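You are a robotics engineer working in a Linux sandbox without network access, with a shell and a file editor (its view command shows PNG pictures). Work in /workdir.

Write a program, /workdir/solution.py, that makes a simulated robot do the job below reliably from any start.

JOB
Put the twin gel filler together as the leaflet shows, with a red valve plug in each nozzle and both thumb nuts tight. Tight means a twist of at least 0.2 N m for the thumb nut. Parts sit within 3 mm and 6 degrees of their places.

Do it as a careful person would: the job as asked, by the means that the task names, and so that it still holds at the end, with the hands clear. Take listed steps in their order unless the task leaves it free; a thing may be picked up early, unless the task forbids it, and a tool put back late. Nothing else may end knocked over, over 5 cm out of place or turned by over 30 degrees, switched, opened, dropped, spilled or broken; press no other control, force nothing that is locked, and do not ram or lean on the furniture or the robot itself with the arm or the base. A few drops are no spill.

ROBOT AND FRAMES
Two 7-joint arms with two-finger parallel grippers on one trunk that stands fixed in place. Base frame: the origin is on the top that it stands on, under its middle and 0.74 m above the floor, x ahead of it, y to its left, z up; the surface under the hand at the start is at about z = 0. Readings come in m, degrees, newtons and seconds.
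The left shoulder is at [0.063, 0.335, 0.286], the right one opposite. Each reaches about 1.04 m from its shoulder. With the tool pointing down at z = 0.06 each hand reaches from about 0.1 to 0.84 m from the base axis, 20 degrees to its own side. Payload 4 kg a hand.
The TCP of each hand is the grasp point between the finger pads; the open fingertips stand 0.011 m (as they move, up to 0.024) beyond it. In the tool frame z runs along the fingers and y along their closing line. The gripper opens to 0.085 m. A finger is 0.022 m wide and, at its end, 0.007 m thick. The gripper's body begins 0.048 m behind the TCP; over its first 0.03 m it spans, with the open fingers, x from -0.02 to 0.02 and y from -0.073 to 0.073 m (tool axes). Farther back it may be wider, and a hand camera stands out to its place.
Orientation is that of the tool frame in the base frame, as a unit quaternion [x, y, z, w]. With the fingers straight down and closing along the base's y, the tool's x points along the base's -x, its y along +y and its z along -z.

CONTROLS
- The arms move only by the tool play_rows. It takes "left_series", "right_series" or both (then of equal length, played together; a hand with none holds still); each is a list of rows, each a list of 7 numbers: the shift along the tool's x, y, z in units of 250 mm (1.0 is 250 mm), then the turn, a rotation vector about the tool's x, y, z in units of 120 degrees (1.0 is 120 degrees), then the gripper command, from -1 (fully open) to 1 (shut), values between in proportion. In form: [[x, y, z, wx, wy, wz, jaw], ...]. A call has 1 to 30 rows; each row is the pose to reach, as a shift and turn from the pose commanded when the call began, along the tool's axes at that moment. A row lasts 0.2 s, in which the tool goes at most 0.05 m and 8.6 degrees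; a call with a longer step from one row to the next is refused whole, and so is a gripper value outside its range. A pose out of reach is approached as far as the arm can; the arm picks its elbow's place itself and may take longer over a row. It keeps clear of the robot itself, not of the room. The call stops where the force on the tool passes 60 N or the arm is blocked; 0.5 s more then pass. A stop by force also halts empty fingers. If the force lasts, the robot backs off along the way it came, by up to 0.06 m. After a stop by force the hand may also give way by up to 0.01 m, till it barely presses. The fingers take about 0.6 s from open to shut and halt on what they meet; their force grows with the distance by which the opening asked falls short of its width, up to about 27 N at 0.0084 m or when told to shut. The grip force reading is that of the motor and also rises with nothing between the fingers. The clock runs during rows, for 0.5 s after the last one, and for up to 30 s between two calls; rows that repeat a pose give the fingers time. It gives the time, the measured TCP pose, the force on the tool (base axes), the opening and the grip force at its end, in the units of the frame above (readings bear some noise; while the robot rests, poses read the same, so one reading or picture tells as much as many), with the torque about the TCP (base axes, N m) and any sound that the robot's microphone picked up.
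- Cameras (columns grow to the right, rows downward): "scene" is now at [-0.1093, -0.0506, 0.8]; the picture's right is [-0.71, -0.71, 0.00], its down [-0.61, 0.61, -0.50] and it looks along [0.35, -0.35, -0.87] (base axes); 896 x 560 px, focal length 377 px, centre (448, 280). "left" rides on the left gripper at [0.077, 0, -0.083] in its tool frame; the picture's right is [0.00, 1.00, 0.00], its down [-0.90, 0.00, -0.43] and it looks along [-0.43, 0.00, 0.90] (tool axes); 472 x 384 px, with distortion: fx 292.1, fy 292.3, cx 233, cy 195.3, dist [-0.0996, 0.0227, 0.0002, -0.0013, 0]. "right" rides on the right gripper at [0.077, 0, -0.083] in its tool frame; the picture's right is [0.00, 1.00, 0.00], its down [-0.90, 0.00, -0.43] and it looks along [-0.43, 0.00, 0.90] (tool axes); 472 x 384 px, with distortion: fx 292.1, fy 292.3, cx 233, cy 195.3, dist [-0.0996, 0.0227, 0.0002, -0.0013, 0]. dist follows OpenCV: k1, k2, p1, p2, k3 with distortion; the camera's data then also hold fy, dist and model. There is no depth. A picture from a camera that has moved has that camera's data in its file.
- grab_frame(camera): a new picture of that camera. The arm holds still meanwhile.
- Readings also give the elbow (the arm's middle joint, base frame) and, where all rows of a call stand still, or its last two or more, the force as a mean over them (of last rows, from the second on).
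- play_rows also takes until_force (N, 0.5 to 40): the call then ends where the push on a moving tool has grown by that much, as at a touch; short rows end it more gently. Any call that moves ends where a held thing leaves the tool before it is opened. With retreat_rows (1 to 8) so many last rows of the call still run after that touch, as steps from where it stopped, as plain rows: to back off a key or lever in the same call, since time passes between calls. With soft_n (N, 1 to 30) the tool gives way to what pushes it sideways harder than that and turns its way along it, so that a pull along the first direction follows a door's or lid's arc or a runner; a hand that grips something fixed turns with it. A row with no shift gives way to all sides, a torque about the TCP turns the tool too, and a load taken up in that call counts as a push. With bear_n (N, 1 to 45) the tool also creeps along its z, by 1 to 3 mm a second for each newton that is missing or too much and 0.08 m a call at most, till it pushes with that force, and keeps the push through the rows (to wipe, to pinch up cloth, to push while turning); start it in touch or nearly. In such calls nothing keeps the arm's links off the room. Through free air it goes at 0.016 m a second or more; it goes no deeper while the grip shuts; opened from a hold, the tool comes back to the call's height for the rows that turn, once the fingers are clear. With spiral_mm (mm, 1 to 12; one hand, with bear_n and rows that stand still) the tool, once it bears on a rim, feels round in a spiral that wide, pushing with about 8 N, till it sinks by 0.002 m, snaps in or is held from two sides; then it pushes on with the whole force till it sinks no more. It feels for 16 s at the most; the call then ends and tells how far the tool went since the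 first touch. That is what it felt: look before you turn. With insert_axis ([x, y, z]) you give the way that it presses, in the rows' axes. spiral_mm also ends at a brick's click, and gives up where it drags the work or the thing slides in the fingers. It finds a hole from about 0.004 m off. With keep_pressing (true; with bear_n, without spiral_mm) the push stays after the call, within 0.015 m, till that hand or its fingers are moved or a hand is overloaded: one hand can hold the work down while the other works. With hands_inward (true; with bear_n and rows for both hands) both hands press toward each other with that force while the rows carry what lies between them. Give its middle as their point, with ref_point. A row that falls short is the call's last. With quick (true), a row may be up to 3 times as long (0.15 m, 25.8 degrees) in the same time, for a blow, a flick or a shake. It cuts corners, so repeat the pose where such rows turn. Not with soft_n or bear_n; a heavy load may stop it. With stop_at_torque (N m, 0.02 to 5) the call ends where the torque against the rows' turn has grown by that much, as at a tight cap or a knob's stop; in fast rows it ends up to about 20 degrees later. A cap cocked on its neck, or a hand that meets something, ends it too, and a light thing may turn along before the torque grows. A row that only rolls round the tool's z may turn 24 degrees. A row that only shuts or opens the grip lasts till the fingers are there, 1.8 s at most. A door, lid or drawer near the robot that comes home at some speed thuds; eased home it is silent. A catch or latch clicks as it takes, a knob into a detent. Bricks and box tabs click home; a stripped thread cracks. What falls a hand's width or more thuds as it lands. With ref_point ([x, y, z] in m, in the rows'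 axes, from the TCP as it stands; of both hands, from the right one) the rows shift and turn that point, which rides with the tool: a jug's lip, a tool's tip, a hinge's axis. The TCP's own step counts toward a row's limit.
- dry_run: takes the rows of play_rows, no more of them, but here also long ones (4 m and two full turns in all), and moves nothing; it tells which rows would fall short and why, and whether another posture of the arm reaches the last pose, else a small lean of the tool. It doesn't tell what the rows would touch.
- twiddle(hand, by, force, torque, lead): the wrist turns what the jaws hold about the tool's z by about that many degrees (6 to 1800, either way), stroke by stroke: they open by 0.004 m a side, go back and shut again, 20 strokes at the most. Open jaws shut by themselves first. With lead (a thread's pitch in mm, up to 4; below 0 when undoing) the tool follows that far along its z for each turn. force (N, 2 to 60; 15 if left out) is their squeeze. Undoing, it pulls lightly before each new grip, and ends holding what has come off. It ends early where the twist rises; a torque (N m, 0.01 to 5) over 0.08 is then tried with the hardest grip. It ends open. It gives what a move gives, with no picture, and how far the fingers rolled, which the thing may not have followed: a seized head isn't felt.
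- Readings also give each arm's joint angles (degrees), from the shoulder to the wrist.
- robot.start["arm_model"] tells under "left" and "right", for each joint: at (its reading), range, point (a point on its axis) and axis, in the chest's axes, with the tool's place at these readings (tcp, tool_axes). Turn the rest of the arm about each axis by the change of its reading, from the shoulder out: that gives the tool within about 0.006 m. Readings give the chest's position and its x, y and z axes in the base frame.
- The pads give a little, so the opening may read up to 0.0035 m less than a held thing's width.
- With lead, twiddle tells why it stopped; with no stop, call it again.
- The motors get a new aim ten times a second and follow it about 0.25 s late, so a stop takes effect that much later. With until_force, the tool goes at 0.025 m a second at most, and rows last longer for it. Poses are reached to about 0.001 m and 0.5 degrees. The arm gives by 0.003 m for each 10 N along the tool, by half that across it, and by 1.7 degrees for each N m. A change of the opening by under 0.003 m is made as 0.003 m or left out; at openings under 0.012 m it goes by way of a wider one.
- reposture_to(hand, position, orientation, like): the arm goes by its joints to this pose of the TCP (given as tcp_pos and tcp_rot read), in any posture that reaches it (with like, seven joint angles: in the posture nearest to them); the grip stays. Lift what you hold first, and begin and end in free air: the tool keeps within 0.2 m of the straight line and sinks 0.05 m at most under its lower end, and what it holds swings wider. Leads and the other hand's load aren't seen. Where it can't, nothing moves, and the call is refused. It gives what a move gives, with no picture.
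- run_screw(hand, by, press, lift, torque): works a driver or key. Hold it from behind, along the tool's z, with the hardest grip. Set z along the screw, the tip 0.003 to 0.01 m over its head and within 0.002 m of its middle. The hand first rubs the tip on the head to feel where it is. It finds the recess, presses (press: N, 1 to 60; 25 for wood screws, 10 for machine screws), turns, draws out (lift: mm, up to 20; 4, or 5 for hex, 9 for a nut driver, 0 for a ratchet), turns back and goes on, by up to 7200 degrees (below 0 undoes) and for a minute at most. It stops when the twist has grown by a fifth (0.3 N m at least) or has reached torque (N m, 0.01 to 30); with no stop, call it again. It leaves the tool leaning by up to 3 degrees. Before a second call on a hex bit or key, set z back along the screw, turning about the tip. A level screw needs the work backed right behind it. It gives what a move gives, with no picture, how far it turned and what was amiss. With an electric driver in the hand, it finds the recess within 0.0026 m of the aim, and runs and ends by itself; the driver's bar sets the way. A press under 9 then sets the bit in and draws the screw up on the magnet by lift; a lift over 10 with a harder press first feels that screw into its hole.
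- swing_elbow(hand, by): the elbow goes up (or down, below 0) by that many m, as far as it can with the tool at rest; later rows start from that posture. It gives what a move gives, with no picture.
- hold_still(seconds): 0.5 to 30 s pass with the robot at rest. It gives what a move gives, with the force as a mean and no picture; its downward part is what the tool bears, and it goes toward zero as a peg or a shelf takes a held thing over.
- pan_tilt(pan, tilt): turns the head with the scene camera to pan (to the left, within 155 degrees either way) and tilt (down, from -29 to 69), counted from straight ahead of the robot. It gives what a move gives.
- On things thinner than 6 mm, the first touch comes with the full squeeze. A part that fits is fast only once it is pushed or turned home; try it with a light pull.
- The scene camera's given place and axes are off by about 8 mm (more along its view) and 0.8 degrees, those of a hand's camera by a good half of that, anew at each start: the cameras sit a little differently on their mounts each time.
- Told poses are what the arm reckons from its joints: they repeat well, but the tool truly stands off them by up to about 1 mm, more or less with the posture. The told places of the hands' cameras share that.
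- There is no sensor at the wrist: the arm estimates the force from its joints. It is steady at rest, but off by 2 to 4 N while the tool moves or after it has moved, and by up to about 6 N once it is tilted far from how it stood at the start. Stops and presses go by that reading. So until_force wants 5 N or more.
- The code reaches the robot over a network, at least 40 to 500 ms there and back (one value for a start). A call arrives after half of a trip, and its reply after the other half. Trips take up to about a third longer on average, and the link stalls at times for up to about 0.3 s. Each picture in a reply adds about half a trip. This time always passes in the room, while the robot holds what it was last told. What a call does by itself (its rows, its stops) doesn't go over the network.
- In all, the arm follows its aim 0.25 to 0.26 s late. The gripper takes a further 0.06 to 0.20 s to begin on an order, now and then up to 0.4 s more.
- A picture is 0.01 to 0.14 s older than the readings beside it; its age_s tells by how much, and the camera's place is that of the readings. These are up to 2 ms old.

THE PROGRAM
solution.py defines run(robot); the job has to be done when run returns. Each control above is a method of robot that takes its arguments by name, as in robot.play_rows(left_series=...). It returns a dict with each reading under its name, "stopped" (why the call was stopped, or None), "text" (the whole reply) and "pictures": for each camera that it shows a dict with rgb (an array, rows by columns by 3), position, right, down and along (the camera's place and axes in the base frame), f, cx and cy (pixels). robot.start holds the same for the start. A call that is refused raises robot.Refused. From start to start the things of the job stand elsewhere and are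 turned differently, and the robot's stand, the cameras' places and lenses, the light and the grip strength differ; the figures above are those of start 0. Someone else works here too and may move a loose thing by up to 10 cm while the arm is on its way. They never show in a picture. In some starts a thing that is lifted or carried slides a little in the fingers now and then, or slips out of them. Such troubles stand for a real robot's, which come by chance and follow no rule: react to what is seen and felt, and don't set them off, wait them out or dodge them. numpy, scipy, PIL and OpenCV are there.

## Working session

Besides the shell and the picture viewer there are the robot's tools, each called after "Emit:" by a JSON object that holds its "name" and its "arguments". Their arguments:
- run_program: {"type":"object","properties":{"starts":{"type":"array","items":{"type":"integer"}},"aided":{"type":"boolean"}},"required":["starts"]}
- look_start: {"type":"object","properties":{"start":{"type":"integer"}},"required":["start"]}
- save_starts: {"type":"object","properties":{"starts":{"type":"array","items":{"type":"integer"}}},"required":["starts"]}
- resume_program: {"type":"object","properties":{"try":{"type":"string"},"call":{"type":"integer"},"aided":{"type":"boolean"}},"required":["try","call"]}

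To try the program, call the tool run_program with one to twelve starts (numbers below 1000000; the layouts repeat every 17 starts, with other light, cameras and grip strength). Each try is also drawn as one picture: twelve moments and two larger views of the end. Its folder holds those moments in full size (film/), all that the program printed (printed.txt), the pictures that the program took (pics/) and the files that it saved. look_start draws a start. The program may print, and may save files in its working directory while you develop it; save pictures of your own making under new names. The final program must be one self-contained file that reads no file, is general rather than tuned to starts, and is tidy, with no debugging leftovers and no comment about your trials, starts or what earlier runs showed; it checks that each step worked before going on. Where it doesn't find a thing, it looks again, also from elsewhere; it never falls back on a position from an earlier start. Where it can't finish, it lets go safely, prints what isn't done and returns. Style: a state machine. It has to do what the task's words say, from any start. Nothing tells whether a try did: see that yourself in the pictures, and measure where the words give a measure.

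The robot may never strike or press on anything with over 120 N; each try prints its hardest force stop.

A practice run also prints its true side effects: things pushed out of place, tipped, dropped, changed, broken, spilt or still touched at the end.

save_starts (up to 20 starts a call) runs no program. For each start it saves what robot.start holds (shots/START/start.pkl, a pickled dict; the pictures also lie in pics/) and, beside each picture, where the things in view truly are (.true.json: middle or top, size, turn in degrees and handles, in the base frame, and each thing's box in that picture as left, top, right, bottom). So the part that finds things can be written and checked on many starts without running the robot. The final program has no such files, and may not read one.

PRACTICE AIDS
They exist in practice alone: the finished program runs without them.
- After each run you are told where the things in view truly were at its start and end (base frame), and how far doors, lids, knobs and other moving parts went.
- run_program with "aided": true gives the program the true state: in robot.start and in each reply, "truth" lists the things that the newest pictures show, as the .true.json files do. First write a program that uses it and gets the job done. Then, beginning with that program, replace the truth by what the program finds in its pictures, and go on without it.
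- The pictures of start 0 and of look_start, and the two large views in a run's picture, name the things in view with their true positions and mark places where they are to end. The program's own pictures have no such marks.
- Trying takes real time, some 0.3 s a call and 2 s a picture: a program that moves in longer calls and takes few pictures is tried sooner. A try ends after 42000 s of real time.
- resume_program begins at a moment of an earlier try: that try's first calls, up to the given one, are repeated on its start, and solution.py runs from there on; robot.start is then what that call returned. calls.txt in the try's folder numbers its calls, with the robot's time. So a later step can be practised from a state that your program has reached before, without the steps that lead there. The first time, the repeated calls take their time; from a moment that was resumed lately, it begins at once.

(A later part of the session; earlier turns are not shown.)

```bash
cd /workdir && cat src/50_arm.py src/60_planner.py src/65_grasps.py
```

```text
# ---------------------------------------------------------------- the arm

TOLD_MOUNT = shift(77, 0, -83.5) @ turn(y=-25.5) @ turn(z=90)    # the hand's camera in the tool frame
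FULLY_OPEN = 85.3


class Arm:
    """One arm: where its tool is, what it can reach, and its calls to the robot."""

    def __init__(self, robot, side):
        self.robot, self.side = robot, side
        self.camera = Camera()
        model = robot.start["arm_model"][side]
        joints = 1000 * np.array([*model["point"], model["tcp"]])
        self.shoulder = joints[1] + 1000 * np.array(robot.start["chest position"])
        self.upper_arm, self.forearm, self.hand = (norm(joints[k + 2] - joints[k]) for k in (1, 3, 5))
        self.bias = np.zeros(3)           # from the noisy TCP reading to the camera's steadier one
        self.asked = FULLY_OPEN
        self._read(robot.start)
        self.T = self.reading

    def _read(self, reply):
        axes = Rotation.from_quat(reply[f"{self.side}_tcp_rot"]).as_matrix()
        self.reading = pose(1000 * np.array(reply[f"{self.side}_tcp_pos"]) + self.bias, axes)
        self.opening = 1000 * reply[f"{self.side}_gripper_width"]
        self.joints = np.array(reply[f"{self.side}_joint angles"])
        self.force = np.array(reply[f"{self.side}_contact_force"])
        self.torque = np.array(reply[f"{self.side}_torque"])
        self.reply = reply

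    def call(self, control, **arguments):
        """Run a control that moves the arm by itself; true if nothing stopped it."""
        self._read(getattr(self.robot, control)(hand=self.side, **arguments))
        self.T = self.reading
        return not self.reply["stopped"]

    def look(self):
        view = View(self.robot.grab_frame(camera=self.side)["pictures"][self.side], self.camera)
        self.T = view.told @ inv(TOLD_MOUNT)
        view.fingers = Body("fingers", self.T, finger_shape(self.opening))
        drift = 0.25 * (self.T[:3, 3] - self.reading[:3, 3])
        self.bias = self.bias + drift
        self.reading = shift(*drift) @ self.reading
        return view

    def rows(self, poses):
        steps = inv(self.T) @ np.array(poses)
        jaw = np.clip(1 - 2 * self.asked / FULLY_OPEN, -1, 1)
        return np.column_stack([steps[:, :3, 3] / 250, rotation_vector(steps) / 120, np.full(len(steps), jaw)])

    def play(self, poses, **options):
        """Go through the poses; true if the tool came to the last one."""
        while poses:
            rows = self.rows(poses[:30])
            too_far = np.flatnonzero(norm(rows[:, 3:6], axis=1) > 160 / 120)
            count = too_far[0] if len(too_far) else len(rows)
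            self._read(self.robot.play_rows(**{f"{self.side}_series": rows[:count].tolist()}, **options))
            self.T, poses = poses[count - 1], poses[count:]
            miss = inv(self.T) @ self.reading
            if self.reply["stopped"] or norm(miss[:3, 3]) > 4 or norm(rotation_vector(miss)) > 2.5:
                self.T = self.reading
                return False
        return True

    def move(self, goal, speed=200, **options):
        """Go straight to the pose, at no more than that many mm a second."""
        return self.play(glide(self.T, goal, speed / 5), **options)

    def grip(self, opening):
        self.asked = opening
        self.play([self.T])

    def lower(self, by, force):
        """Go down by so much; or, where the push grows by that force, come to rest on what is there."""
        if self.move(shift(z=-by) @ self.T, until_force=force):
            return True
        self.move(shift(z=-2) @ self.T)
        self.T = self.reading
        return False

    def bear(self, force, spiral=None):
        """Push down with that force; with a spiral of so many mm, feel for an opening first."""
        options = {"spiral_mm": spiral, "insert_axis": (-self.T[2, :3]).tolist()} if spiral else {}
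        self.play([self.T] * 10, bear_n=force, **options)
        self.T = self.reading

    def back_off(self, by):
        self.move(self.T @ shift(z=-by))
        self.T = self.reading

    def rise(self, height):
        if self.T[2, 3] < height:
            self.move(shift(z=height - self.T[2, 3]) @ self.T)
            self.T = self.reading

    def roll(self, opening, by, sink=0.0, **options):
        """Set the fingers, then turn about the tool's axis and follow it by so much; true if nothing stopped it."""
        self.asked = opening
        steps = np.linspace(0, 1, int(abs(by) / 23) + 2)
        return self.play([self.T @ shift(z=sink * t) @ turn(z=by * t) for t in steps], **options)

    def holds(self, width):
        return max(width - 4, 1.2) < self.opening < width + 3

    def posture(self, poses):
        """With the elbow up: the bends of elbow and wrist, the wrist's roll, and the twist of the forearm and tool together."""
        poses = np.asarray(poses).reshape(-1, 4, 4)
        x, y, z, position = (poses[:, :3, k] for k in range(4))
        reach = position - self.hand * z - self.shoulder
        span, out = norm(reach, axis=1, keepdims=True), unit(reach)
        along = (self.upper_arm ** 2 - self.forearm ** 2 + span ** 2) / (2 * span)
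        upper = out * along + unit(UP - out * out[:, 2:]) * np.sqrt(np.maximum(self.upper_arm ** 2 - along ** 2, 0))
        fore, hinge = unit(reach - upper), unit(np.cross(UP, out))
        roll = np.degrees(np.arctan2(dot(fore, y), dot(fore, x)))
        straightened = y - (fore + z) * (dot(y, fore) / (1 + dot(z, fore)))[:, None]
        twist = np.degrees(np.arctan2(dot(straightened, np.cross(fore, hinge)), -dot(straightened, hinge)))
        elbow = np.where(span[:, 0] < self.upper_arm + self.forearm, angle_between(upper, fore), 0)
        return elbow, angle_between(fore, z), roll, twist

    def ease(self, poses):
        """By how many degrees the poses keep the joints from their limits; below zero out of reach."""
        elbow, wrist, roll, twist = self.posture(poses)
        plain = (wrist > 20) & (np.abs(wrap(twist - roll)) < 80)
        turning = np.where(plain, 172 - np.abs(roll), 110 - np.abs(twist))
        return np.minimum.reduce([(elbow - 10) / 2, 2 * (144 - elbow), 116 - wrist, turning / 4])


# ---------------------------------------------------------------- ways

TABLE = Body("table", np.eye(4), Shape().block(2000, 2000, -100, 0))


class Planner:
    """Finds poses and ways for one arm among the things that are known to stand about."""

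    def __init__(self, arm):
        self.arm = arm
        self.fixed = [TABLE, Body("column", shift(*arm.shoulder[:2]), Shape().rod(62, 0, 350))]
        self.filler = []                  # the base, and the parts on it in the order of fitting
        self.loose = []
        self.load = None                  # the held part, with its pose in the tool frame

    @property
    def things(self):
        return self.fixed + self.filler + self.loose

    def room(self, poses, opening=None, ignore=()):
        """The least clearance at each pose; of the empty gripper if an opening is given."""
        balls = gripper_balls(self.arm.opening if opening is None else opening)
        if self.load and opening is None:
            carried = self.load.shape.balls
            balls = np.vstack([balls, np.column_stack([apply(self.load.T, carried[:, :3]), carried[:, 3]])])
        return clearance(poses, balls, [thing for thing in self.things if thing not in ignore])

    def rate(self, ways, opening, least, ignore=()):
        """How good each way (a row of tool poses) is; minus infinity where it is blocked or out of reach."""
        lean = angle_between(ways[:, 0, :3, 2], -UP)
        ease = self.arm.ease(ways).reshape(len(ways), -1).min(1)
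        score = np.where((lean < 62) & (ease > 2), np.minimum(ease, 14) - 0.1 * lean, -np.inf)
        for poses in ways.transpose(1, 0, 2, 3):
            free = np.isfinite(score)
            if free.any():
                room = self.room(poses[free], opening, ignore)
                score[free] += np.where(room > least, 0.6 * np.minimum(room, 12) + np.minimum(room, 4), -np.inf)
        return score

    def _corners(self, start, goal):
        """Lists of corner poses that may lead to the goal, the plainest first."""
        def at_height(T, z):
            return shift(z=max(z - T[2, 3], 0)) @ T

        heights = np.arange(min(start[2, 3], goal[2, 3]) + 30, 420, 30)
        yield [goal]
        for z in heights:
            yield [at_height(start, z), at_height(goal, z), goal]
        azimuths = [heading(T[:3, 3] - self.arm.shoulder) for T in (start, goal)]
        middle = azimuths[0] + wrap(azimuths[1] - azimuths[0]) / 2
        for z, reach, aside in itertools.product((260, 340), (400, 300, 500), (0, 25, -25)):
            hub = (shift(*self.arm.shoulder[:2], z) @ turn(z=middle + aside) @ shift(reach)) @ downward(180)
            for lift, drop in itertools.product((0, z - 100, z), repeat=2):
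                yield [at_height(start, lift), hub, at_height(goal, drop), goal]

    def route(self, goal, margin):
        """Poses that lead to the goal within the joints' limits and, away from the ends, that far from everything."""
        ends = np.array([self.arm.T, goal])
        least_ease = min(1, self.arm.ease(ends).min() - 0.2)
        end_room = self.room(ends)
        for corners in self._corners(*ends):
            for long_way in (False, True) if len(corners) < 4 else (False,):
                poses, fine = [], []
                for k, (a, b) in enumerate(zip([ends[0], *corners], corners)):
                    last = k == len(corners) - 1
                    if last or not np.allclose(a, b):
                        round_about = long_way and k == len(corners) // 2
                        poses += glide(a, b, 40, round_about) + [b] * (not last)
                        fine += glide(a, b, 12, round_about)
                fine = np.array(fine)
                if self.arm.ease(fine).min() >= least_ease:
                    away = norm(fine[:, None, :2, 3] - ends[:, :2, 3], axis=2)
                    if (self.room(fine) > np.minimum((end_room + 0.2 * away).min(1) - 1, margin)).all():
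                        return poses
        return None

    def travel(self, goal):
        """Go to the pose by a free way; true if the tool came there."""
        for _ in range(3):
            poses = self.route(goal, 22) or self.route(goal, 8)
            if not poses:
                return False
            arrived = self.arm.play(poses)
            self.arm.T = self.arm.reading
            if arrived or self.arm.reply["stopped"]:
                return arrived
        return False

    def viewpoints(self, target, distance, yaw):
        """Free poses from which the hand's camera sees the target, those that look toward yaw first."""
        choices = sorted(itertools.product(range(-165, 181, 15), (-15, 0, 15, 30, 45), (1, 1.25, 1.6)),
                         key=lambda c: abs(c[0]) + 2 * abs(c[1]) + 150 * c[2])
        for aside, lean, stretch in choices:
            axes = downward(yaw + aside, lean)
            T = shift(*(target - apply(axes @ TOLD_MOUNT, (0, 0, stretch * distance)))) @ axes
            if self.arm.ease(T)[0] > 3 and self.room(T)[0] > 22:
                eye = (T @ TOLD_MOUNT)[:3, 3]
                blind = np.array([target + unit(eye - target) * 45])
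                if not any(thing.hides(blind, eye)[0] for thing in self.things):
                    yield T

    def look_at(self, sights, distance):
        """A view for each target and yaw to which a way leads."""
        views = []
        for target, yaw in sights:
            if any(map(self.travel, itertools.islice(self.viewpoints(target, distance, yaw), 4))):
                views.append(self.arm.look())
        return views

    def look_round(self, target, distance):
        """Views of the target from three sides."""
        inward = heading(self.arm.shoulder - target)
        side = np.copysign(85, wrap(yaw_and_lean(self.arm.T)[0] - inward))
        return self.look_at([(target, inward + k * side) for k in (1, 0, -1)], distance)


# ---------------------------------------------------------------- grasps

HOLDS = {         # where the pads can take a part, the best first: its width, the point, how far the tips pass it
    "pan": [(2.5, (0, y, 12), 6) for y in (-27.75, 27.75)],
    "nozzle plate": [(50, (0, 0, 4), 4), (50, (0, 0, 4), 2)],
    "nozzle": [(42, (0, 0, 31), 3.5)],
    "plug": [(16, (0, 0, 16), 2.5), (7.5, (0, 0, 4), 3)],
    "barrel": [(40, (0, 0, 44), 10), (40, (0, 0, 32), 6)],
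    "piston": [(8, (0, 0, 62), 10), (8, (0, 0, 40), 5)],
    "clamp plate": [(50, (0, 0, 4), 3), (50, (0, 0, 4), 2)],
    "nut": [(25.5, (0, 0, 8), 4), (25.5, (0, 0, 7), 2)],
    "bar": [(22, (0, 0, 8), 5), (22, (0, 0, 8), 3)],
}
REVERSIBLE = {"nozzle plate", "barrel", "clamp plate", "nut", "bar"}
HOVER = 70        # how far back from a grasp the hand stops to look


@dataclass
class Grasp:
    T: np.ndarray                         # the tool's pose in the part's frame
    width: float
    lean: float                           # between the tool's axis and the part's
    cost: float

    @property
    def loose(self):
        """The opening that lets the part go."""
        return max(self.width + 8, 14)


@dataclass
class Place:
    """Where a part is to go: poses that will do, in the frame of what carries it, and the straight way down."""
    on: Body
    poses: np.ndarray
    lead: float


@dataclass
class Task:
    """How a part is to be taken, and where to."""
    part: Body
    T: np.ndarray                         # of the part's poses that look alike, the one to which the grasp refers
    grasp: Grasp
    opening: float
    score: float
    place: Place = None


@cache
def grasps(kind):
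    """The grasps in which only the pads touch the part."""
    found = []
    for rank, (width, point, depth) in enumerate(HOLDS[kind]):
        for lean in range(-175, 181, 5) if kind in ROUND else range(-30, 31, 10):
            for aside in (0, -4, 4, -7, 7) if kind in ROUND and abs(lean) > 20 else (0,):
                T = shift(*point) @ downward(0, lean) @ shift(aside, 0, depth - fingertip(width))
                if clearance(T, gripper_balls(width + 3), [Body(kind, np.eye(4))])[0] > 0.7:
                    found.append(Grasp(T, width, abs(lean), 4 * rank + 0.25 * abs(lean) + 0.4 * abs(aside)))
    return found


def spins(kind, T):
    """The poses about its own axis in which a part looks the same."""
    return T @ np.array([turn(z=yaw) for yaw in range(0, 360, 15 if kind in ROUND else 180)])


def alike(part):
    """All poses in which the part looks the same."""
    T = part.T @ turn(z=heading(part.T[2])) if part.kind in ROUND else part.T
    flipped = [T @ shift(z=part.shape.height) @ turn(y=180)] if part.kind in REVERSIBLE else []
    return np.concatenate([spins(part.kind, each) for each in (T, *flipped)])


def ways_to_take(plan, part, choice):
    """For each of the grasps that can be used on the part where it lies, the best way to use it."""
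    poses = alike(part)
    tools = (poses[None] @ np.array([grasp.T for grasp in choice])[:, None]).reshape(-1, 4, 4)
    ways = np.stack([tools @ shift(z=-back) for back in (0, 22, 45, HOVER)] + [shift(z=40) @ tools], 1)
    widths = np.repeat([grasp.width for grasp in choice], len(poses))
    level = (np.abs(tools[:, 2, 1]) < 0.55) & (tools[:, 2, 2] < -0.45)
    best = {}
    for width, (spare, cost) in itertools.product(np.unique(widths), ((16, 0), (9, 6))):
        index = np.flatnonzero(level & (widths == width))
        if len(index):
            score = plan.rate(ways[index], width + spare, 1.3) - cost
            index, score = index[np.isfinite(score)], score[np.isfinite(score)]
            shut = plan.room(tools[index], width, [part]) > 1.3
            for k, value in zip(index[shut], score[shut]):
                which, variant = divmod(k, len(poses))
                task = Task(part, poses[variant], choice[which], width + spare, value - choice[which].cost)
                best[which] = max(best.get(which, task), task, key=lambda task: task.score)
    return sorted(best.values(), key=lambda task: -task.score)


def rate_place(plan, place, tool, opening, part=None):
    """How good each of the place's poses is for a part that is held with the tool at that pose in its frame."""
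    tools = place.on.T @ place.poses @ tool
    ways = [shift(z=up) @ tools for up in (0, place.lead / 2 + 3, place.lead + 25)] + [tools @ shift(z=-45)]
    return plan.rate(np.stack(ways, 1), opening, 0.3, [part])


def best_task(plan, tasks, place):
    """Of the ways to take a part, the best that also serves to put it in the place, or None."""
    served = []
    for task in tasks:
        score = rate_place(plan, place, task.grasp.T, task.grasp.loose, task.part).max()
        if np.isfinite(score):
            served.append(Task(task.part, task.T, task.grasp, task.opening, task.score + score, place))
    return max(served, key=lambda task: task.score, default=None)


def free_spots(plan, board, near, part=None):
    """A few points of the board's top, in its frame, with room about them and easy to reach."""
    spots = np.array([(x, y, BOARD_TOP) for x in range(-300, 321, 20) for y in range(-100, 121, 20)], float)
    poses = board.T @ np.array([shift(*spot) for spot in spots])
    others = [Body("fittings", board.T), *(thing for thing in plan.things if thing not in (TABLE, board, part))]
    room = clearance(poses, np.array([(0, 0, 15, 45), (0, 0, 70, 45)]), others)
    reach = norm(poses[:, :2, 3] - plan.arm.shoulder[:2], axis=1)
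    score = np.minimum(room, 25) - 0.2 * np.maximum(np.abs(reach - 470) - 90, 0) - 0.02 * norm(poses[:, :3, 3] - near, axis=1)
    chosen = []
    for spot in spots[np.argsort(-score)]:
        if len(chosen) < 4 and all(norm(spot - other) > 50 for other in chosen):
            chosen.append(spot)
    return chosen


def rests(plan, board, part):
    """Places on the board where the part can wait for a better grasp: upright, else at least on its side."""
    kind, shape = part.kind, part.shape
    spots = free_spots(plan, board, part.middle, part)
    if kind in SOCKETS:
        others = [other for other in plan.loose if other is not part]
        empty = [T for T in (shift(x, y, BOARD_TOP + 2) for x, y in SOCKETS[kind])
                 if clearance(board.T @ T, shape.balls, others)[0] > 3 and norm((board.T @ T - part.T)[:3, 3]) > 5]
        if empty:
            yield Place(board, np.concatenate([spins(kind, T) for T in empty]), SOCKET_DEPTH[kind])
    yield Place(board, np.array([shift(*spot) @ turn(z=yaw) for spot in spots for yaw in range(0, 360, 15)]), 2)
    if kind in ROUND and tilt(part.T) > 50:
        lying = [turn(z=yaw) @ turn(y=side * 90) @ shift(*-shape.middle) for yaw in range(0, 360, 30) for side in (-1, 1)]
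        lift = shift(z=shape.hull[:, 0].max() + 1)
        yield Place(board, np.array([lift @ shift(*spot) @ T for spot in spots for T in lying]), 2)
```

```bash
cd /workdir && cat src/30_vision.py src/40_finding.py
```

```text
# ---------------------------------------------------------------- pictures

class Camera:
    """What is learnt about a camera: how it truly sits on its mount, and how it shows the board's grey."""

    def __init__(self):
        self.mount = np.eye(4)
        self.grey = None


class View:
    """A picture with the camera that took it, and the fingers that stood in its way."""

    def __init__(self, picture, camera):
        self.camera = camera
        self.image = cv2.GaussianBlur(picture["rgb"].astype(np.float32), (0, 0), 0.7)
        self.size = np.array(self.image.shape[1::-1])
        self.focus = np.array([picture["f"], picture.get("fy", picture["f"])])
        self.centre = np.array([picture["cx"], picture["cy"]])
        self.lens = np.array(picture.get("dist", np.zeros(5)), float)
        axes = np.column_stack([picture["right"], picture["down"], picture["along"]])
        self.told = pose(1000 * np.asarray(picture["position"]), Rotation.from_matrix(axes).as_matrix())
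        self.fingers = None
        self.maps = {}                    # pictures made from this one

    @property
    def T(self):
        return self.told @ self.camera.mount

    @property
    def eye(self):
        return self.T[:3, 3]

    @property
    def hues(self):
        """Logarithms of red to green, green to blue and brightness, all zero on the camera's grey."""
        if "hues" not in self.maps:
            grey = self.camera.grey
            if grey is None:
                dull = np.ptp(self.image, axis=2) < 0.25 * self.image.max(2)
                grey = np.median(self.image[dull], axis=0)
            r, g, b = np.log((cv2.GaussianBlur(self.image, (0, 0), 0.8) + 6) / (grey + 6)).transpose(2, 0, 1)
            self.maps["hues"] = np.dstack([r - g, g - b, (r + g + b) / 3]).astype(np.float32)
        return self.maps["hues"]

    def project(self, points):
        T = self.T
        local = (points - T[:3, 3]) @ T[:3, :3]
        xy = local[..., :2] / np.maximum(local[..., 2:], 1)
        xy /= np.maximum(norm(xy, axis=-1, keepdims=True) / 1.7, 1)
        x, y, r2 = xy[..., 0], xy[..., 1], dot(xy, xy)
        k1, k2, p1, p2, k3 = self.lens
        k = 1 + r2 * (k1 + r2 * (k2 + r2 * k3))
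        bent = [x * k + 2 * p1 * x * y + p2 * (r2 + 2 * x * x), y * k + p1 * (r2 + 2 * y * y) + 2 * p2 * x * y]
        return np.stack(bent, -1) * self.focus + self.centre

    def on_plane(self, pixels, height):
        """Where the pixels' rays meet the level plane at that height."""
        K = np.array([[self.focus[0], 0, self.centre[0]], [0, self.focus[1], self.centre[1]], [0, 0, 1]])
        xy = cv2.undistortPoints(np.asarray(pixels, float).reshape(-1, 1, 2), K, self.lens)[:, 0]
        rays = np.column_stack([xy, np.ones(len(xy))]) @ self.T[:3, :3].T
        return self.eye + rays * ((height - self.eye[2]) / np.minimum(rays[:, 2], -1e-3))[:, None]

    def inside(self, pixels, border=4):
        return ((pixels > border) & (pixels < self.size - 1 - border)).all(-1)

    def sees(self, points, bodies=()):
        """Which points are in the picture and hidden neither by the fingers nor by the bodies."""
        eye = self.eye
        seen = self.inside(self.project(points))
        if not seen.any():
            return seen
        middle = points[seen].mean(0)
        reach = norm(points[seen] - middle, axis=1).max()
        sight = eye - middle
        for body in [*bodies, *([self.fingers] if self.fingers else [])]:
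            offset = body.middle - middle
            if norm(offset - sight * np.clip(offset @ sight / (sight @ sight), 0, 1)) < reach + body.shape.radius:
                seen[seen] = ~body.hides(points[seen], eye, 1.5 if body is self.fingers else -0.4)
        return seen


def sample(image, pixels):
    """The picture's values at any array of pixels."""
    flat = np.zeros((pixels[..., 0].size // 1000 + 1, 1000, 2), np.float32)
    flat.reshape(-1)[:pixels.size] = pixels.ravel()
    values = cv2.remap(image, flat, None, cv2.INTER_LINEAR, borderMode=cv2.BORDER_REPLICATE)
    return values.reshape(-1, *image.shape[2:])[:pixels[..., 0].size].reshape(pixels.shape[:-1] + image.shape[2:])


def visible_edges(view, body, others):
    """The body's edge points in sight, their pixels and the edges' normals in the picture."""
    points, tangents = body.shape.outline(apply(inv(body.T), view.eye))
    points, tangents = apply(body.T, points), tangents @ body.T[:3, :3].T
    seen = view.sees(points, {body, *others})
    points, tangents = points[seen], tangents[seen]
    pixels = view.project(points)
    along = unit(view.project(points + 0.1 * tangents) - pixels)
    return points, pixels, np.column_stack([-along[:, 1], along[:, 0]])


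def nearest_edges(image, pixels, normals, spread, contrast):
    """Along each normal, the offset of the likeliest edge within about spread pixels, and its weight."""
    step = max(0.5, spread / 4)
    offsets = np.arange(-12, 13) * step
    across = pixels[:, None] + offsets[:, None] * normals[:, None]
    aside = normals[:, None, ::-1] * (-1, 1)
    profile = sum(sample(image, across + k * aside) for k in (-1, 0, 1)).reshape(len(pixels), len(offsets), -1) / 3
    slope = norm(profile[:, 2:] - profile[:, :-2], axis=2) / (2 * min(step, 1.5))
    before, here, after = slope[:, :-2], slope[:, 1:-1], slope[:, 2:]
    offsets = offsets[2:-2]
    peaks = here * ((here >= before) & (here > after))
    best = np.arange(len(pixels)), (np.sqrt(peaks) * np.exp(-0.5 * (offsets / spread) ** 2)).argmax(1)
    bend = np.minimum(before[best] - 2 * here[best] + after[best], -1e-6)
    offset = offsets[best[1]] + step * np.clip(0.5 * (before[best] - after[best]) / bend, -1, 1)
    return offset, peaks[best] ** 2 / (peaks[best] ** 2 + contrast ** 2)


def edge_equations(view, body, others, spread, image):
    """Per edge point: the point, its pixel's motion across the edge per mm, its offset and its weight."""
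    points, pixels, normals = visible_edges(view, body, others)
    if not len(points):
        return None
    motion = np.column_stack([dot(view.project(points + 0.1 * e) - pixels, normals) * 10 for e in np.eye(3)])
    return (points, motion, *nearest_edges(image(view), pixels, normals, spread, body.shape.contrast))


def twist_columns(points, motion, frame):
    """The pixels' motion for a shift (mm) and a turn (degrees) of the points in that frame."""
    axes = frame[:3, :3]
    return np.hstack([motion @ axes, np.radians(np.cross(points - frame[:3, 3], motion) @ axes)])


def refine(slack, views, others=(), spreads=(3, 2, 1.5, 1.2), axes=np.eye(3), camera=None,
           image=lambda view: view.image):
    """Move bodies till their edges lie on those in the views.

    slack maps each body, or tuple of bodies that move as one, to how far it may be off, as three shifts
    and three turns along the given axes.
    With a camera, its place on its mount is fitted too.
    """
    groups = [key if isinstance(key, tuple) else (key,) for key in slack]
    members = [(k, body) for k, group in enumerate(groups) for body in group]
    others = [*others, *itertools.chain(*groups)]
    prior = np.concatenate([*slack.values()] + ([(8, 8, 8, 1, 1, 1)] if camera else []))
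    stiffness = 1 / np.maximum(prior, 1e-4) ** 2
    moved = np.zeros(len(prior))
    for spread in spreads:
        frames = [pose(group[0].middle, axes) for group in groups]
        rows = []
        for view, (k, body) in itertools.product(views, members):
            found = edge_equations(view, body, others, spread, image)
            if found:
                points, motion, offset, weight = found
                columns = np.zeros((len(points), len(prior)))
                columns[:, 6 * k:6 * k + 6] = twist_columns(points, motion, frames[k])
                if camera:
                    columns[:, -6:] = -twist_columns(points, motion, view.T)
                rows.append((columns, offset, weight))
        if not rows:
            return
        columns, offset, weight = (np.concatenate(part) for part in zip(*rows))
        step = np.zeros(len(prior))
        for scale in np.array([1.5, 1, 0.7, 0.5, 0.4, 0.4]) * spread:
            weighted = columns.T * (weight / (1 + ((offset - columns @ step) / scale) ** 2) / spread ** 2)
            step = np.linalg.solve(weighted @ columns + np.diag(stiffness), weighted @ offset - stiffness * moved)
        moved += step
        for k, body in members:
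            twist = step[6 * k:6 * k + 6]
            body.T = frames[k] @ shift(*twist[:3]) @ turn(*twist[3:]) @ inv(frames[k]) @ body.T
        if camera:
            camera.mount = camera.mount @ shift(*step[-6:-3]) @ turn(*step[-3:])


def edge_match(body, views, others=()):
    """The share of the body's visible edges that the views show, 0 to 1."""
    hits = []
    for view in views:
        _, pixels, normals = visible_edges(view, body, others)
        if len(pixels):
            offset, weight = nearest_edges(view.image, pixels, normals, 1.2, body.shape.contrast)
            hits.append(weight * np.exp(-0.5 * (offset / 0.8) ** 2))
    return np.concatenate(hits).mean() if hits else 0.0


# ---------------------------------------------------------------- finding things

SILVER = [((0.022, 0.14), (-0.1, 0.1), (-0.3, 1)), ((-0.15, 0.15), (-0.15, 0.15), (0.35, 2))]
COLOURS = {       # ranges of a view's three hues
    "wood": [((0.12, 0.45), (0.22, 0.8), (-0.9, 0.5))],
    "board": [((-0.25, 0.12), (-0.15, 0.16), (-0.6, 0.6))],
    "leaflet": [((0.02, 0.16), (-0.05, 0.16), (-0.35, 1))],
    "base": SILVER,
    "pan": [((0.4, 0.85), (-0.1, 0.17), (-0.8, 0.8)), ((0.12, 0.6), (-0.15, 0.09), (0.1, 1))],
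    "nozzle plate": SILVER,
    "nozzle": SILVER,
    "plug": [((0.7, 1.6), (-0.1, 0.38), (-1.6, 0.6))],
    "barrel": [((-0.22, -0.035), (-0.16, 0.06), (-0.8, 0.1)), ((-0.05, 0.17), (0.05, 0.23), (-0.7, -0.08)),
               ((-0.1, -0.005), (0, 0.1), (-0.7, -0.15))],
    "piston": [((-0.1, 0.25), (-0.15, 0.17), (-3, -0.6))],
    "clamp plate": [((-3, -0.45), (-0.5, 0.3), (-2, 1))],
    "nut": [((-0.1, 0.55), (0.52, 2), (-2, 1)), ((-0.15, 0.12), (0.14, 0.6), (0.15, 1))],
    "bar": [((0.29, 0.55), (0.12, 0.36), (-1.4, -0.1))],
}
RESTS = {         # the tilts at which a part can lie on a level top
    "nozzle": (0, 180, 55, 90, 123), "plug": (0, 180, 90, 70), "barrel": (0, 90),
    "piston": (0, 100), "nut": (0, 90), "bar": (0, 90),
}
ROUND = {"nozzle", "plug", "barrel", "piston", "nut"}


def band(values, low, high, soft):
    return np.clip(np.minimum(values - low, high - values) / (2 * soft) + 0.5, 0, 1)


def colour(view, name):
    """For each pixel, how well it has the colour of that thing, 0 to 1."""
    if name not in view.maps:
        view.maps[name] = np.maximum.reduce([
            np.minimum.reduce([band(view.hues[..., k], *limits[k], soft) for k, soft in enumerate((0.02, 0.02, 0.05))])
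            for limits in COLOURS[name]]).astype(np.float32)
    return view.maps[name]


def silhouette(view, bodies):
    """A mask of the pixels that the bodies' coloured solids cover."""
    mask = np.zeros(view.image.shape[:2], np.uint8)
    for body in bodies:
        for corners in body.shape.painted:
            corners = apply(body.T, corners)
            if ((corners - view.eye) @ view.T[:3, 2]).max() > 20:
                cv2.fillConvexPoly(mask, cv2.convexHull(np.round(view.project(corners)).astype(np.int32)), 1)
    return mask


def gather(views, points, picture):
    """The sum of a picture's values at the points over the views, and in how many each lies in the open."""
    total = count = np.zeros(points.shape[:-1])
    for view in views:
        pixels = view.project(points)
        if "open" not in view.maps:
            fingers = cv2.dilate(silhouette(view, [view.fingers] if view.fingers else []), np.ones((7, 7)))
            view.maps["open"] = 1 - fingers.astype(np.float32)
        seen = view.inside(pixels) * sample(view.maps["open"], pixels)
        total, count = total + seen * sample(picture(view), pixels), count + seen
    return total, count


def share(views, points, picture, doubt=0.3):
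    """The mean of a picture's values over each row of points; the fewer are seen, the lower."""
    total, count = gather(views, points, picture)
    return total.sum(-1) / (count.sum(-1) + doubt * points.shape[-2])


def board_pattern(yaw, cell):
    """Weights for wood, grey and teal in a picture of the board from above."""
    steps = np.arange(-440, 441, cell)
    x, y, _ = apply(turn(z=-yaw), np.dstack([*np.meshgrid(steps, steps), np.zeros((len(steps),) * 2)])).transpose(2, 0, 1)
    outside = np.maximum(np.abs(x) - BOARD_HALF[0], np.abs(y) - BOARD_HALF[1])
    rim, around = band(outside, -40, 0, cell / 2), band(outside, 0, 30, cell / 2)
    cx, cy, _ = BOARD_PLACES["clamp plate"]
    plate = band(x, cx - 105, cx + 105, cell / 2) * band(y, cy - 35, cy + 35, cell / 2)
    return [(w / total.sum() / 3).astype(np.float32)
            for w, total in ((around - rim * around.sum() / rim.sum(), around), (rim, rim), (plate, plate))]


def find_board(views, cell=8.0):
    """The board's rough pose in views that cover it, or None."""
    steps = np.arange(-1300, 1301, cell)
    ground = np.dstack([*np.meshgrid(steps, steps), np.full((len(steps),) * 2, BOARD_TOP)])
    layers = [share(views, ground[:, :, None], partial(colour, name=name), 1e-3).astype(np.float32)
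              for name in ("wood", "board", "clamp plate")]

    def best_at(yaw):
        score = sum(cv2.filter2D(layer, -1, weights) for layer, weights in zip(layers, board_pattern(yaw, cell)))
        row, column = np.unravel_index(score.argmax(), score.shape)
        return score.max(), steps[column], steps[row], yaw

    yaw = max(map(best_at, range(0, 360, 6)))[3]
    score, x, y, yaw = max(map(best_at, range(yaw - 4, yaw + 5)))
    return shift(x, y) @ turn(z=yaw) if score > 0.4 else None


def calibrate(views, board):
    """Fit the board, what stands in its marked places, and the camera's mount and colours to the views."""
    camera = views[0].camera
    closer = find_board(views)
    board.T = board.T if closer is None else closer
    level = (20, 20, 0, 0, 0, 2)
    group = Body("board", board.T, Shape().block(*BOARD_HALF, 0, BOARD_TOP).frame(*BOARD_HALF, BOARD_TOP))
    refine({group: level}, views, spreads=(16, 12, 8, 6, 4, 3), camera=camera, image=lambda view: 300 * view.hues[..., :2])
    board.T = group.T
    ground = apply(board.T, [(x, y, BOARD_TOP) for x in range(-340, 341, 20) for y in range(-140, 141, 20)])
    camera.grey = np.median(np.vstack([sample(view.image, view.project(ground[view.sees(ground)])[None])[0]
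                                       for view in views if view.sees(ground).any()]), axis=0)
    for view in views:
        view.maps.clear()
    placed = [Body(kind, board.T @ shift(*place)) for kind, place in BOARD_PLACES.items()]
    refine({body: level for body in (board, *placed)}, views, spreads=(5, 4, 3, 2, 2, 1.5, 1.2, 1.2), camera=camera)
    return placed


def find_leaflet(views, board):
    """The leaflet that stands behind the board, or None."""
    half = LEAFLET_HALF[0]
    rim = [(x, 6 - LEAFLET_HALF[1], 0) for x in np.linspace(5 - half, half - 5, 15)]
    rim += [(side * (half - 5), y, 0) for side in (-1, 1) for y in range(-130, 0, 25)]
    beside = [(x, -12, 0) for x in np.linspace(-half, half, 15)]
    beside += apply(LEAFLET_FACE, [(side * (half + 14), y, 0) for side in (-1, 1) for y in range(-140, -40, 20)]).tolist()
    feet = board.T @ np.array([shift(x, y) @ turn(z=yaw) for x in range(-200, 201, 12)
                               for y in range(170, 400, 9) for yaw in range(-30, 31, 3)])
    score = sum(share(views, spread_over(feet, points), partial(colour, name=name))
                for points, name in ((apply(LEAFLET_FACE, rim), "leaflet"), (beside, "wood")))
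    leaflet = Body("leaflet", feet[score.argmax()] @ LEAFLET_FACE, margin=3)
    refine({leaflet: (15, 15, 0, 0, 0, 3)}, views, spreads=(8, 6, 4, 3, 2, 1.5))
    return leaflet if edge_match(leaflet, views) > 0.5 else None


def find_filler(views, filler, others):
    """Move the base and what it carries to where the views show them; true if they do."""
    base = filler[0]
    rim, beside = (Shape().frame(100 + out, 55 + out, z).points[::4] for out, z in ((-6, 12), (12, 0)))
    steps = range(-120, 121, 8)
    poses = base.T @ np.array([shift(x, y) @ turn(z=yaw) for x in steps for y in steps for yaw in range(-30, 31, 6)])
    score = sum(sign * share(views, spread_over(poses, points), partial(colour, name=name))
                for sign, points, name in ((1, rim, "base"), (-1, beside, "base"), (0.5, beside, "board")))
    move = poses[score.argmax()] @ inv(base.T)
    copies = tuple(Body(body.kind, move @ body.T) for body in filler)
    refine({copies: (10, 10, 0, 0, 0, 5)}, views, others, spreads=(8, 6, 4, 3, 2, 1.5, 1.2))
    if edge_match(copies[0], views, [*copies, *others]) < 0.45:
        return False
    for body, copy in zip(filler, copies):
        body.T = copy.T
    return True


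def busy(view):
    """For each pixel, whether there are edges about it, 0 to 1."""
    if "busy" not in view.maps:
        slope = norm(np.dstack([cv2.Sobel(view.image, -1, *way) for way in ((1, 0), (0, 1))]), axis=2) / 8
        view.maps["busy"] = cv2.GaussianBlur(slope ** 2 / (slope ** 2 + 25), (0, 0), 2.5)
    return view.maps["busy"]


def sightings(kind, views, known):
    """Points in space at which the views agree on a patch of the part's colour."""
    shape = SHAPES[kind]
    size = np.sort(np.ptp(shape.core, axis=0))
    heights = np.arange(3.0, 200, 3)
    alike = [body for body in known if body.kind == "leaflet" or COLOURS.get(body.kind) is COLOURS[kind]]
    patches = {view: cv2.morphologyEx(cv2.GaussianBlur(colour(view, kind), (0, 0), 1.5), cv2.MORPH_CLOSE, np.ones((5, 5)))
               * (1 - cv2.dilate(silhouette(view, [*alike, view.fingers]), np.ones((5, 5)))) for view in views}
    ball = np.vstack([np.eye(3), -np.eye(3)]) * size[0] / 3
    found = []
    for view, patch in patches.items():
        mask = cv2.morphologyEx((patch > 0.5).astype(np.uint8), cv2.MORPH_OPEN, np.ones((5, 5)))
        _, _, stats, middles = cv2.connectedComponentsWithStats(mask)
        for area, middle in zip(stats[1:, 4], middles[1:]):
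            ray = view.on_plane(np.tile(middle, (len(heights), 1)), heights)
            expected = size[1] * size[2] * (view.focus[0] / norm(ray - view.eye, axis=1)) ** 2
            score = share(views, ray[:, None] + ball, patches.get) - np.abs(heights - shape.core[:, 2].mean() - 4) / 900
            score[(area < 0.2 * expected) | (area > 3 * expected) | (ray[:, 2] > view.eye[2] - 60)] = 0
            found.append((score.max(), ray[score.argmax()]))
    points = []
    for score, point in sorted(found, key=lambda item: -item[0]):
        if score > 0.35 and all(norm(point - other) > 0.5 * size[1] for other in points):
            points.append(point)
    return points


def looks_right(body, views, known):
    """How well the body's edges and colour agree with the views, 0 to 1."""
    core = apply(body.T, body.shape.core)
    inside, around = [], []
    for view in views:
        seen = view.sees(core, set(known) - {body})
        inside += list(sample(colour(view, body.kind), view.project(core[seen])))
        if seen.mean() > 0.5:
            mask = silhouette(view, [body])
            rim = cv2.dilate(mask, np.ones((15, 15))) > cv2.dilate(mask, np.ones((7, 7)))
            around.append(colour(view, body.kind)[rim].mean())
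    coloured = np.sum(inside) / (len(inside) + 0.2 * len(core)) - max(min(around, default=0.5) - 0.2, 0)
    faint = 1.35 if body.kind == "barrel" else 1
    return edge_match(body, views, known) * (0.3 + 0.7 * coloured) * faint


def tops_under(point, known):
    """The level tops about the point and not above it, as (base frame to its body's, solid, height)."""
    tops = []
    for body in known:
        back = inv(body.T)
        for solid in body.shape.solids if tilt(body.T) < 3 else ():
            height = body.T[2, 3] + solid[2] + solid[5]
            if height < point[2] + 6 and (np.abs(apply(back, point) - solid[:3]) - solid[3:6])[:2].max() < 110:
                tops.append((back, solid, height))
    return tops


def settled(poses, shape, tops):
    """The poses, each raised or lowered till the shape lies on the tops."""
    points = spread_over(poses, shape.hull)
    level = np.zeros(points.shape[:2])
    for back, solid, height in tops:
        offset = np.abs(apply(back, points) - solid[:3])[..., :2] / solid[3:5]
        level[(norm(offset, axis=2) if solid[6] else offset.max(2)) < 1 - (level >= height)] = height
    poses = poses.copy()
    poses[:, 2, 3] += (level - points[..., 2]).max(1)
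    return poses


def fit_part(kind, point, views, known):
    """The part seen about the point, in the pose that agrees best with the views."""
    shape, tops = SHAPES[kind], tops_under(point, known)
    middle = shape.core.mean(0)
    views = [view for view in views if view.inside(view.project(point), -20)]
    patches = {view: cv2.GaussianBlur(colour(view, kind), (0, 0), 2) for view in views}
    chance = np.random.default_rng(0)

    def rated(poses):
        poses = settled(np.array(poses), shape, tops)
        score = share(views, spread_over(poses, shape.core), patches.get)
        if kind in ROUND and len(shape.stem):
            score += 0.5 * (share(views, spread_over(poses, shape.stem), busy) - 0.5)
        return score, poses

    def guesses(lying, wobble, count=1):
        scores, ring = rated([shift(*point) @ turn(z=yaw) @ turn(x=lying) @ shift(*-middle) for yaw in range(0, 360, 8)])
        peaks = scores * (scores >= np.roll(scores, 1)) * (scores >= np.roll(scores, -1))
        for T in ring[np.argsort(-peaks)[:count]]:
            for scale in (1, 0.6, 0.35, 0.2):
                steps = chance.normal(size=(80, 6)) * (8, 8, 0, wobble, wobble, 8) * scale * (np.arange(80) > 0)[:, None]
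                about = shift(*apply(T, middle))
                score, poses = rated([about @ shift(*step[:3]) @ turn(*step[3:]) @ inv(about) @ T for step in steps])
                T = poses[score.argmax()]
            yield Body(kind, T, resting=not wobble, score=score.max())

    def fitted(body):
        for spreads in ((4, 3, 2), (2, 1.5, 1.2)):
            body.T = settled(body.T[None], shape, tops)[0]
            refine({body: (6, 6, 0.5, 0, 0, 8) if body.resting else (6, 6, 1, 12, 12, 12)}, views, known, spreads)
        afloat = abs(settled(body.T[None], shape, tops)[0, 2, 3] - body.T[2, 3])
        seen = sum(view.sees(apply(body.T, shape.core), known).mean() for view in views)
        body.score = looks_right(body, views, known) * min(seen / 1.5, 1) - 0.02 * max(afloat - 1.5, 0)
        return body

    def best(bodies):
        return max(bodies, key=lambda body: body.score + 0.06 * body.resting)

    upright = fitted(*guesses(0, 0))
    part = best([upright, fitted(Body(kind, upright.T)), fitted(*guesses(15, 8))])
    if part.score < 0.68 and kind in RESTS:
        lying = [body for angle in RESTS[kind][1:] for body in guesses(angle, 0, 3 if kind == "piston" else 1)]
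        lying += guesses(70, 10, kind in ROUND)
        for body in sorted(lying, key=lambda body: -body.score)[:4]:
            part = best([part, fitted(body), fitted(Body(kind, body.T))])
    if part.resting:
        part.T = settled(part.T[None], shape, tops)[0]
    part.margin = 2.5
    return part


def find_parts(kind, count, views, known):
    """Up to that many parts of a kind, other than the known things."""
    parts = []
    for point in sightings(kind, views, known)[:count + 5]:
        if all(norm(point - part.middle) > 20 for part in parts if part.score > 0.5):
            parts.append(fit_part(kind, point, views, known))
    found = []
    for part in sorted(parts, key=lambda part: -part.score):
        apart = all(norm(part.middle - other.middle) > 14 for other in found)
        if part.score > 0.26 and apart and clearance(part.T, part.shape.balls, [*known, *found])[0] > -8:
            found.append(part)
    return found[:count]


def fit_held(part, view):
    """A part in the fingers as the view shows it: it may have slid or swung between the pads."""
    tool = view.fingers.T
    pads = tool @ shift(z=15)

    def fitted(x, z, swung):
        body = Body(part.kind, pads @ shift(x, 0, z) @ turn(y=swung) @ inv(pads) @ part.T)
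        refine({body: (1.5, 0.7, 1, 1, 3, 0.7)}, [view], axes=tool[:3, :3])
        body.score = edge_match(body, [view])
        return body.score - 0.025 * abs(x) - 0.012 * abs(z) - 0.005 * abs(swung), body

    starts = itertools.product((0, -4, 4), (0, -4, 4, 8), (0, -8, 8, -16, 16, -25, 25))
    return max(itertools.starmap(fitted, starts), key=lambda fit: fit[0])[1]


def pixels_apart(body, T, view):
    """How far the body's edges move in the view if it goes to that pose."""
    points, pixels, normals = visible_edges(view, body, ())
    moved = dot(view.project(apply(T @ inv(body.T), points)) - pixels, normals)
    return np.sqrt(np.mean(moved ** 2)) if len(points) else np.inf
```

```bash
cd /workdir && cat dev/tr.py dev/h_spy.py dev/ed.py build.py; cat dev/t.py
```

```text
from t import *
import lib, time
np.set_printoptions(precision=1,suppress=True,linewidth=220)
exec(open('/workdir/dev/h_spy.py').read().split('STATES =')[0],lib.__dict__)
from lib import thaw,records
NAMES = {'drip pan': 'pan', 'valve plug': 'plug', 'push bar': 'bar', 'thumb nut': 'nut','filler base':'base'}
class Replay:
    class Refused(Exception): pass
    def __init__(s,R,n): s.start=R[0]['start']; s.q=[r for r in R if 'call' in r and r['n']>n]
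    def __getattr__(s,k):
        def call(**a):
            r=s.q.pop(0); assert r['call']==k,(r['call'],k,r['n']); return r['reply']
        return call
_c={}
def trace(run):
    if run not in _c: _c[run]=list(records(glob.glob(f'/workdir/runs/{run}/trace.pkl')[0]))
    return _c[run]
def job_at(run,n,state=None):
    R=trace(run); r=[r for r in R if 'state' in r and r['n']<=n and state in (None,r['state'])][-1]
    return thaw(r['job'],Replay(R,r['n'])),r['state']
def view_at(run,n,j=None):
    R=trace(run); j=j or job_at(run,n)[0]; r=[r for r in R if r.get('call')=='grab_frame' and r['n']==n][0]
    w=[q for q in R if 'reply' in q and q['n']<n and q['call']!='grab_frame'][-1]['reply'][j.arm.side+'_gripper_width']*1000
    v=View(r['reply']['pictures'][j.arm.side],j.arm.camera); v.fingers=Body('fingers',v.told@inv(TOLD_MOUNT),finger_shape(w)); v.truth=r['reply'].get('truth'); return v
def show(run,a=0,b=9999,kinds=()):
    R=trace(run); j=None
    for r in R[1:]:
        if 'state' in r:
            j=thaw(r['job'],Replay(R,0))
            if a<=r['n']<=b:
                x=''
                if r['state']=='pick': x=f"lean {j.task.grasp.lean} at {j.task.part.middle} tilt {tilt(j.task.part.T):.0f} final {j.final}"
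                if j.plan and j.plan.load: L=j.task.grasp.T@j.plan.load.T; x=f'load off {L[:3,3]} {rotation_vector(L)}'
                print(f"== {r['n']} {r['state']} {j.step.kind if j.done<14 else ''} {x}")
        elif a<=r['n']<=b and 'reply' in r:
            o=r['reply']; s=j.arm.side if j.arm else 'right'; Bi=inv(j.base.T) if j.plan and j.plan.filler else np.eye(4)
            if r['call']=='grab_frame':
                T=[t for t in o.get('truth') or [] if NAMES.get(t['name'],t['name']) in (*kinds,j.step.kind if j.done<14 else '')]
                tcp=apply(Bi,(View(o['pictures'][s],Camera()).told@inv(TOLD_MOUNT))[:3,3]) if s in o['pictures'] else ''
                print(f"  {r['n']} look {tcp}",*[f"{t['name'][-6:]}{apply(Bi,1000*np.array(t['centre']))}t{t['tilt']}" for t in T])
            else:
                ar={k:(round(v,1) if isinstance(v,float) else v) for k,v in r['args'].items() if 'series' not in k and k not in('hand','insert_axis')}
                print(f"  {r['n']} {o['time']} {r['call'][:4]} {ar or ''} {apply(Bi,1000*np.array(o[s+'_tcp_pos']))} w{1000*o[s+'_gripper_width']:.1f} F{np.array(o[s+'_contact_force'])@Bi[:3,:3].T} {(o['stopped'] or '')[:45]} {o.get('sound') or ''}")
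        elif 'refused' in r: print(r['n'],'REFUSED',r['refused'])
def states(run):
    R=trace(run); last=None
    for r in R:
        if 'state' in r:
            j=thaw(r['job'],Replay(R,0))
            if j.done!=last: last=j.done; print('\n',j.step.kind if j.done<14 else 'end',end=': ')
            print(r['n'],r['state'],end=', ')
    print()
if __name__=='__main__':
    if len(sys.argv)==2: states(sys.argv[1])
    else: show(sys.argv[1],int(sys.argv[2]),int(sys.argv[3]),sys.argv[4:])
import pickle, io, json, time, types, traceback
class _P(pickle.Pickler):
    def persistent_id(s, o):
        if isinstance(o, Spy): return ('robot',)
        if o is TABLE: return ('g', 'TABLE')
        if o is UNSEEN: return ('g', 'UNSEEN')
        if isinstance(o, Shape):
            for k, v in SHAPES.items():
                if v is o: return ('shape', k)
        if isinstance(o, type) and globals().get(o.__name__) is o and o.__module__ == Job.__module__: return ('g', o.__name__)
class _U(pickle.Unpickler):
    def persistent_load(s, p):
        return s.robot if p[0] == 'robot' else SHAPES[p[1]] if p[0] == 'shape' else globals()[p[1]]
def freeze(job):
    f = io.BytesIO(); _P(f).dump(job); return f.getvalue()
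def thaw(blob, robot):
    u = _U(io.BytesIO(blob)); u.robot = robot; job = u.load()
    for k, v in Job(robot).__dict__.items(): job.__dict__.setdefault(k, v)
    return job
def records(path):
    with open(path, 'rb') as f:
        while True:
            try: yield pickle.load(f)
            except EOFError: return
class Spy:
    def __init__(s, robot):
        s.robot = robot; s.start = robot.start; s.n = 0; s.f = open('trace.pkl', 'wb'); s.Refused = robot.Refused
    def put(s, **r): pickle.dump(r, s.f); s.f.flush()
    def __getattr__(s, k):
        fn = getattr(s.robot, k)
        def call(**a):
            s.n += 1
            try: o = fn(**a)
            except s.Refused as e:
                s.put(n=s.n, call=k, args=a, refused=str(e)); raise
            s.put(n=s.n, call=k, args=a, reply={q: v for q, v in o.items() if q != 'pictures' or k == 'grab_frame'}, cpu=time.process_time(), wall=time.time()); return o
        return call
STATES = [k for k, v in vars(Job).items() if k in "find_bench survey search find_base choose pick carry line_up insert push release set_aside press gauge run_down tighten advance finish give_up check inspect".split()]
def _traced(name, fn):
    def state(self):
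        if isinstance(self.robot, Spy) and self.robot.f: self.robot.put(n=self.robot.n, state=name, job=freeze(self))
        return fn(self)
    state.__name__ = name
    return state
for _k in STATES: setattr(Job, _k, _traced(_k, getattr(Job, _k)))
def run(robot):
    spy = Spy(robot)
    if robot.start['time'] > 0:
        want = json.load(open('/workdir/dev/resume.json'))
        for name, n in want:
            R = list(records(f'/workdir/runs/{name}/trace.pkl'))
            if any(r.get('call') and r['n'] == n and abs(r.get('reply', {}).get('time', -9) - robot.start['time']) < 0.06 for r in R) or len(want) == 1: break
        spy.start = R[0]['start']; spy.put(n=0, start=spy.start); spy.n = n
        for r in R[1:]:
            if r['n'] <= n and 'call' in r: spy.put(**r)
        r = [r for r in R if r['n'] == n and 'state' in r][0]
        job = thaw(r['job'], spy); job.find_bench = getattr(job, r['state'])
        first = job.find_bench
        def begin():
            del job.find_bench
            return first()
        job.find_bench = begin
    else:
        spy.put(n=0, start=robot.start); job = Job(spy)
    try: job.run()
    except Exception: traceback.print_exc(limit=-3)
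    spy.put(n=spy.n, state='end', job=freeze(job))
import re
def sub(f,a,b,cnt=1):
    p='/workdir/src/'+f; s=open(p).read(); assert s.count(a)>=1,(f,a[:60]); assert cnt!=1 or s.count(a)==1,('many',a[:60]); open(p,'w').write(s.replace(a,b))
def func(f,name,new):
    """replace def name (method or function) wholly"""
    p='/workdir/src/'+f; L=open(p).read().split('\n'); i=[k for k,l in enumerate(L) if re.match(r'\s*def '+name+r'\(',l)]; assert len(i)==1,(name,i); i=i[0]
    ind=len(L[i])-len(L[i].lstrip()); k=i+1
    while k<len(L) and (not L[k].strip() or len(L[k])-len(L[k].lstrip())>ind): k+=1
    while not L[k-1].strip(): k-=1
    if not new:
        while k<len(L) and not L[k].strip() and not L[i-1].strip() and i>0: i-=1
    L[i:k]=new.strip('\n').split('\n') if new else []; open(p,'w').write('\n'.join(L))
import sys,glob
out=''.join(open(f).read() for f in sorted(glob.glob('/workdir/src/*.py')))
open('/workdir/dev/lib.py','w').write(out)
for h in sys.argv[1:]: out+='\n\n'+open(f'/workdir/dev/{h}.py').read()
open('/workdir/solution.py','w').write(out)
import sys,pickle,glob,json; sys.path.insert(0,'/workdir/dev')
from lib import *
class R_: pass
def fake(i):
    r=R_(); r.start=pickle.load(open(f'/workdir/shots/{i}/start.pkl','rb')); return r
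def save(path,ims,cols=None):
    cols=cols or len(ims); h=max(i.shape[0] for i in ims); w=max(i.shape[1] for i in ims)
    W=np.zeros((h*((len(ims)+cols-1)//cols),w*cols,3),np.uint8)
    for k,i in enumerate(ims):
        if i.ndim==2: i=np.dstack([i]*3)
        W[(k//cols)*h:(k//cols)*h+i.shape[0],(k%cols)*w:(k%cols)*w+i.shape[1]]=np.clip(i,0,255)
    cv2.imwrite(path,W[...,::-1])
def draw(v,bodies,scale=1,others=(),box=None,col=(0,255,0)):
    im=cv2.resize(v.image.astype(np.uint8),None,fx=scale,fy=scale,interpolation=cv2.INTER_CUBIC); pts=[]
    for b in bodies:
        uv=visible_edges(v,b,[*bodies,*others])[1]; pts.append(uv)
        for p in uv: cv2.circle(im,tuple(np.round((p+0.5)*scale-0.5).astype(int)),0 if scale<3 else 1,col,-1)
    if box:
        c=v.project(bodies[0].middle)*scale
        x0=int(np.clip(c[0]-box/2,0,max(0,im.shape[1]-box))); y0=int(np.clip(c[1]-box/2,0,max(0,im.shape[0]-box))); im=im[y0:y0+box,x0:x0+box]
    return im
```

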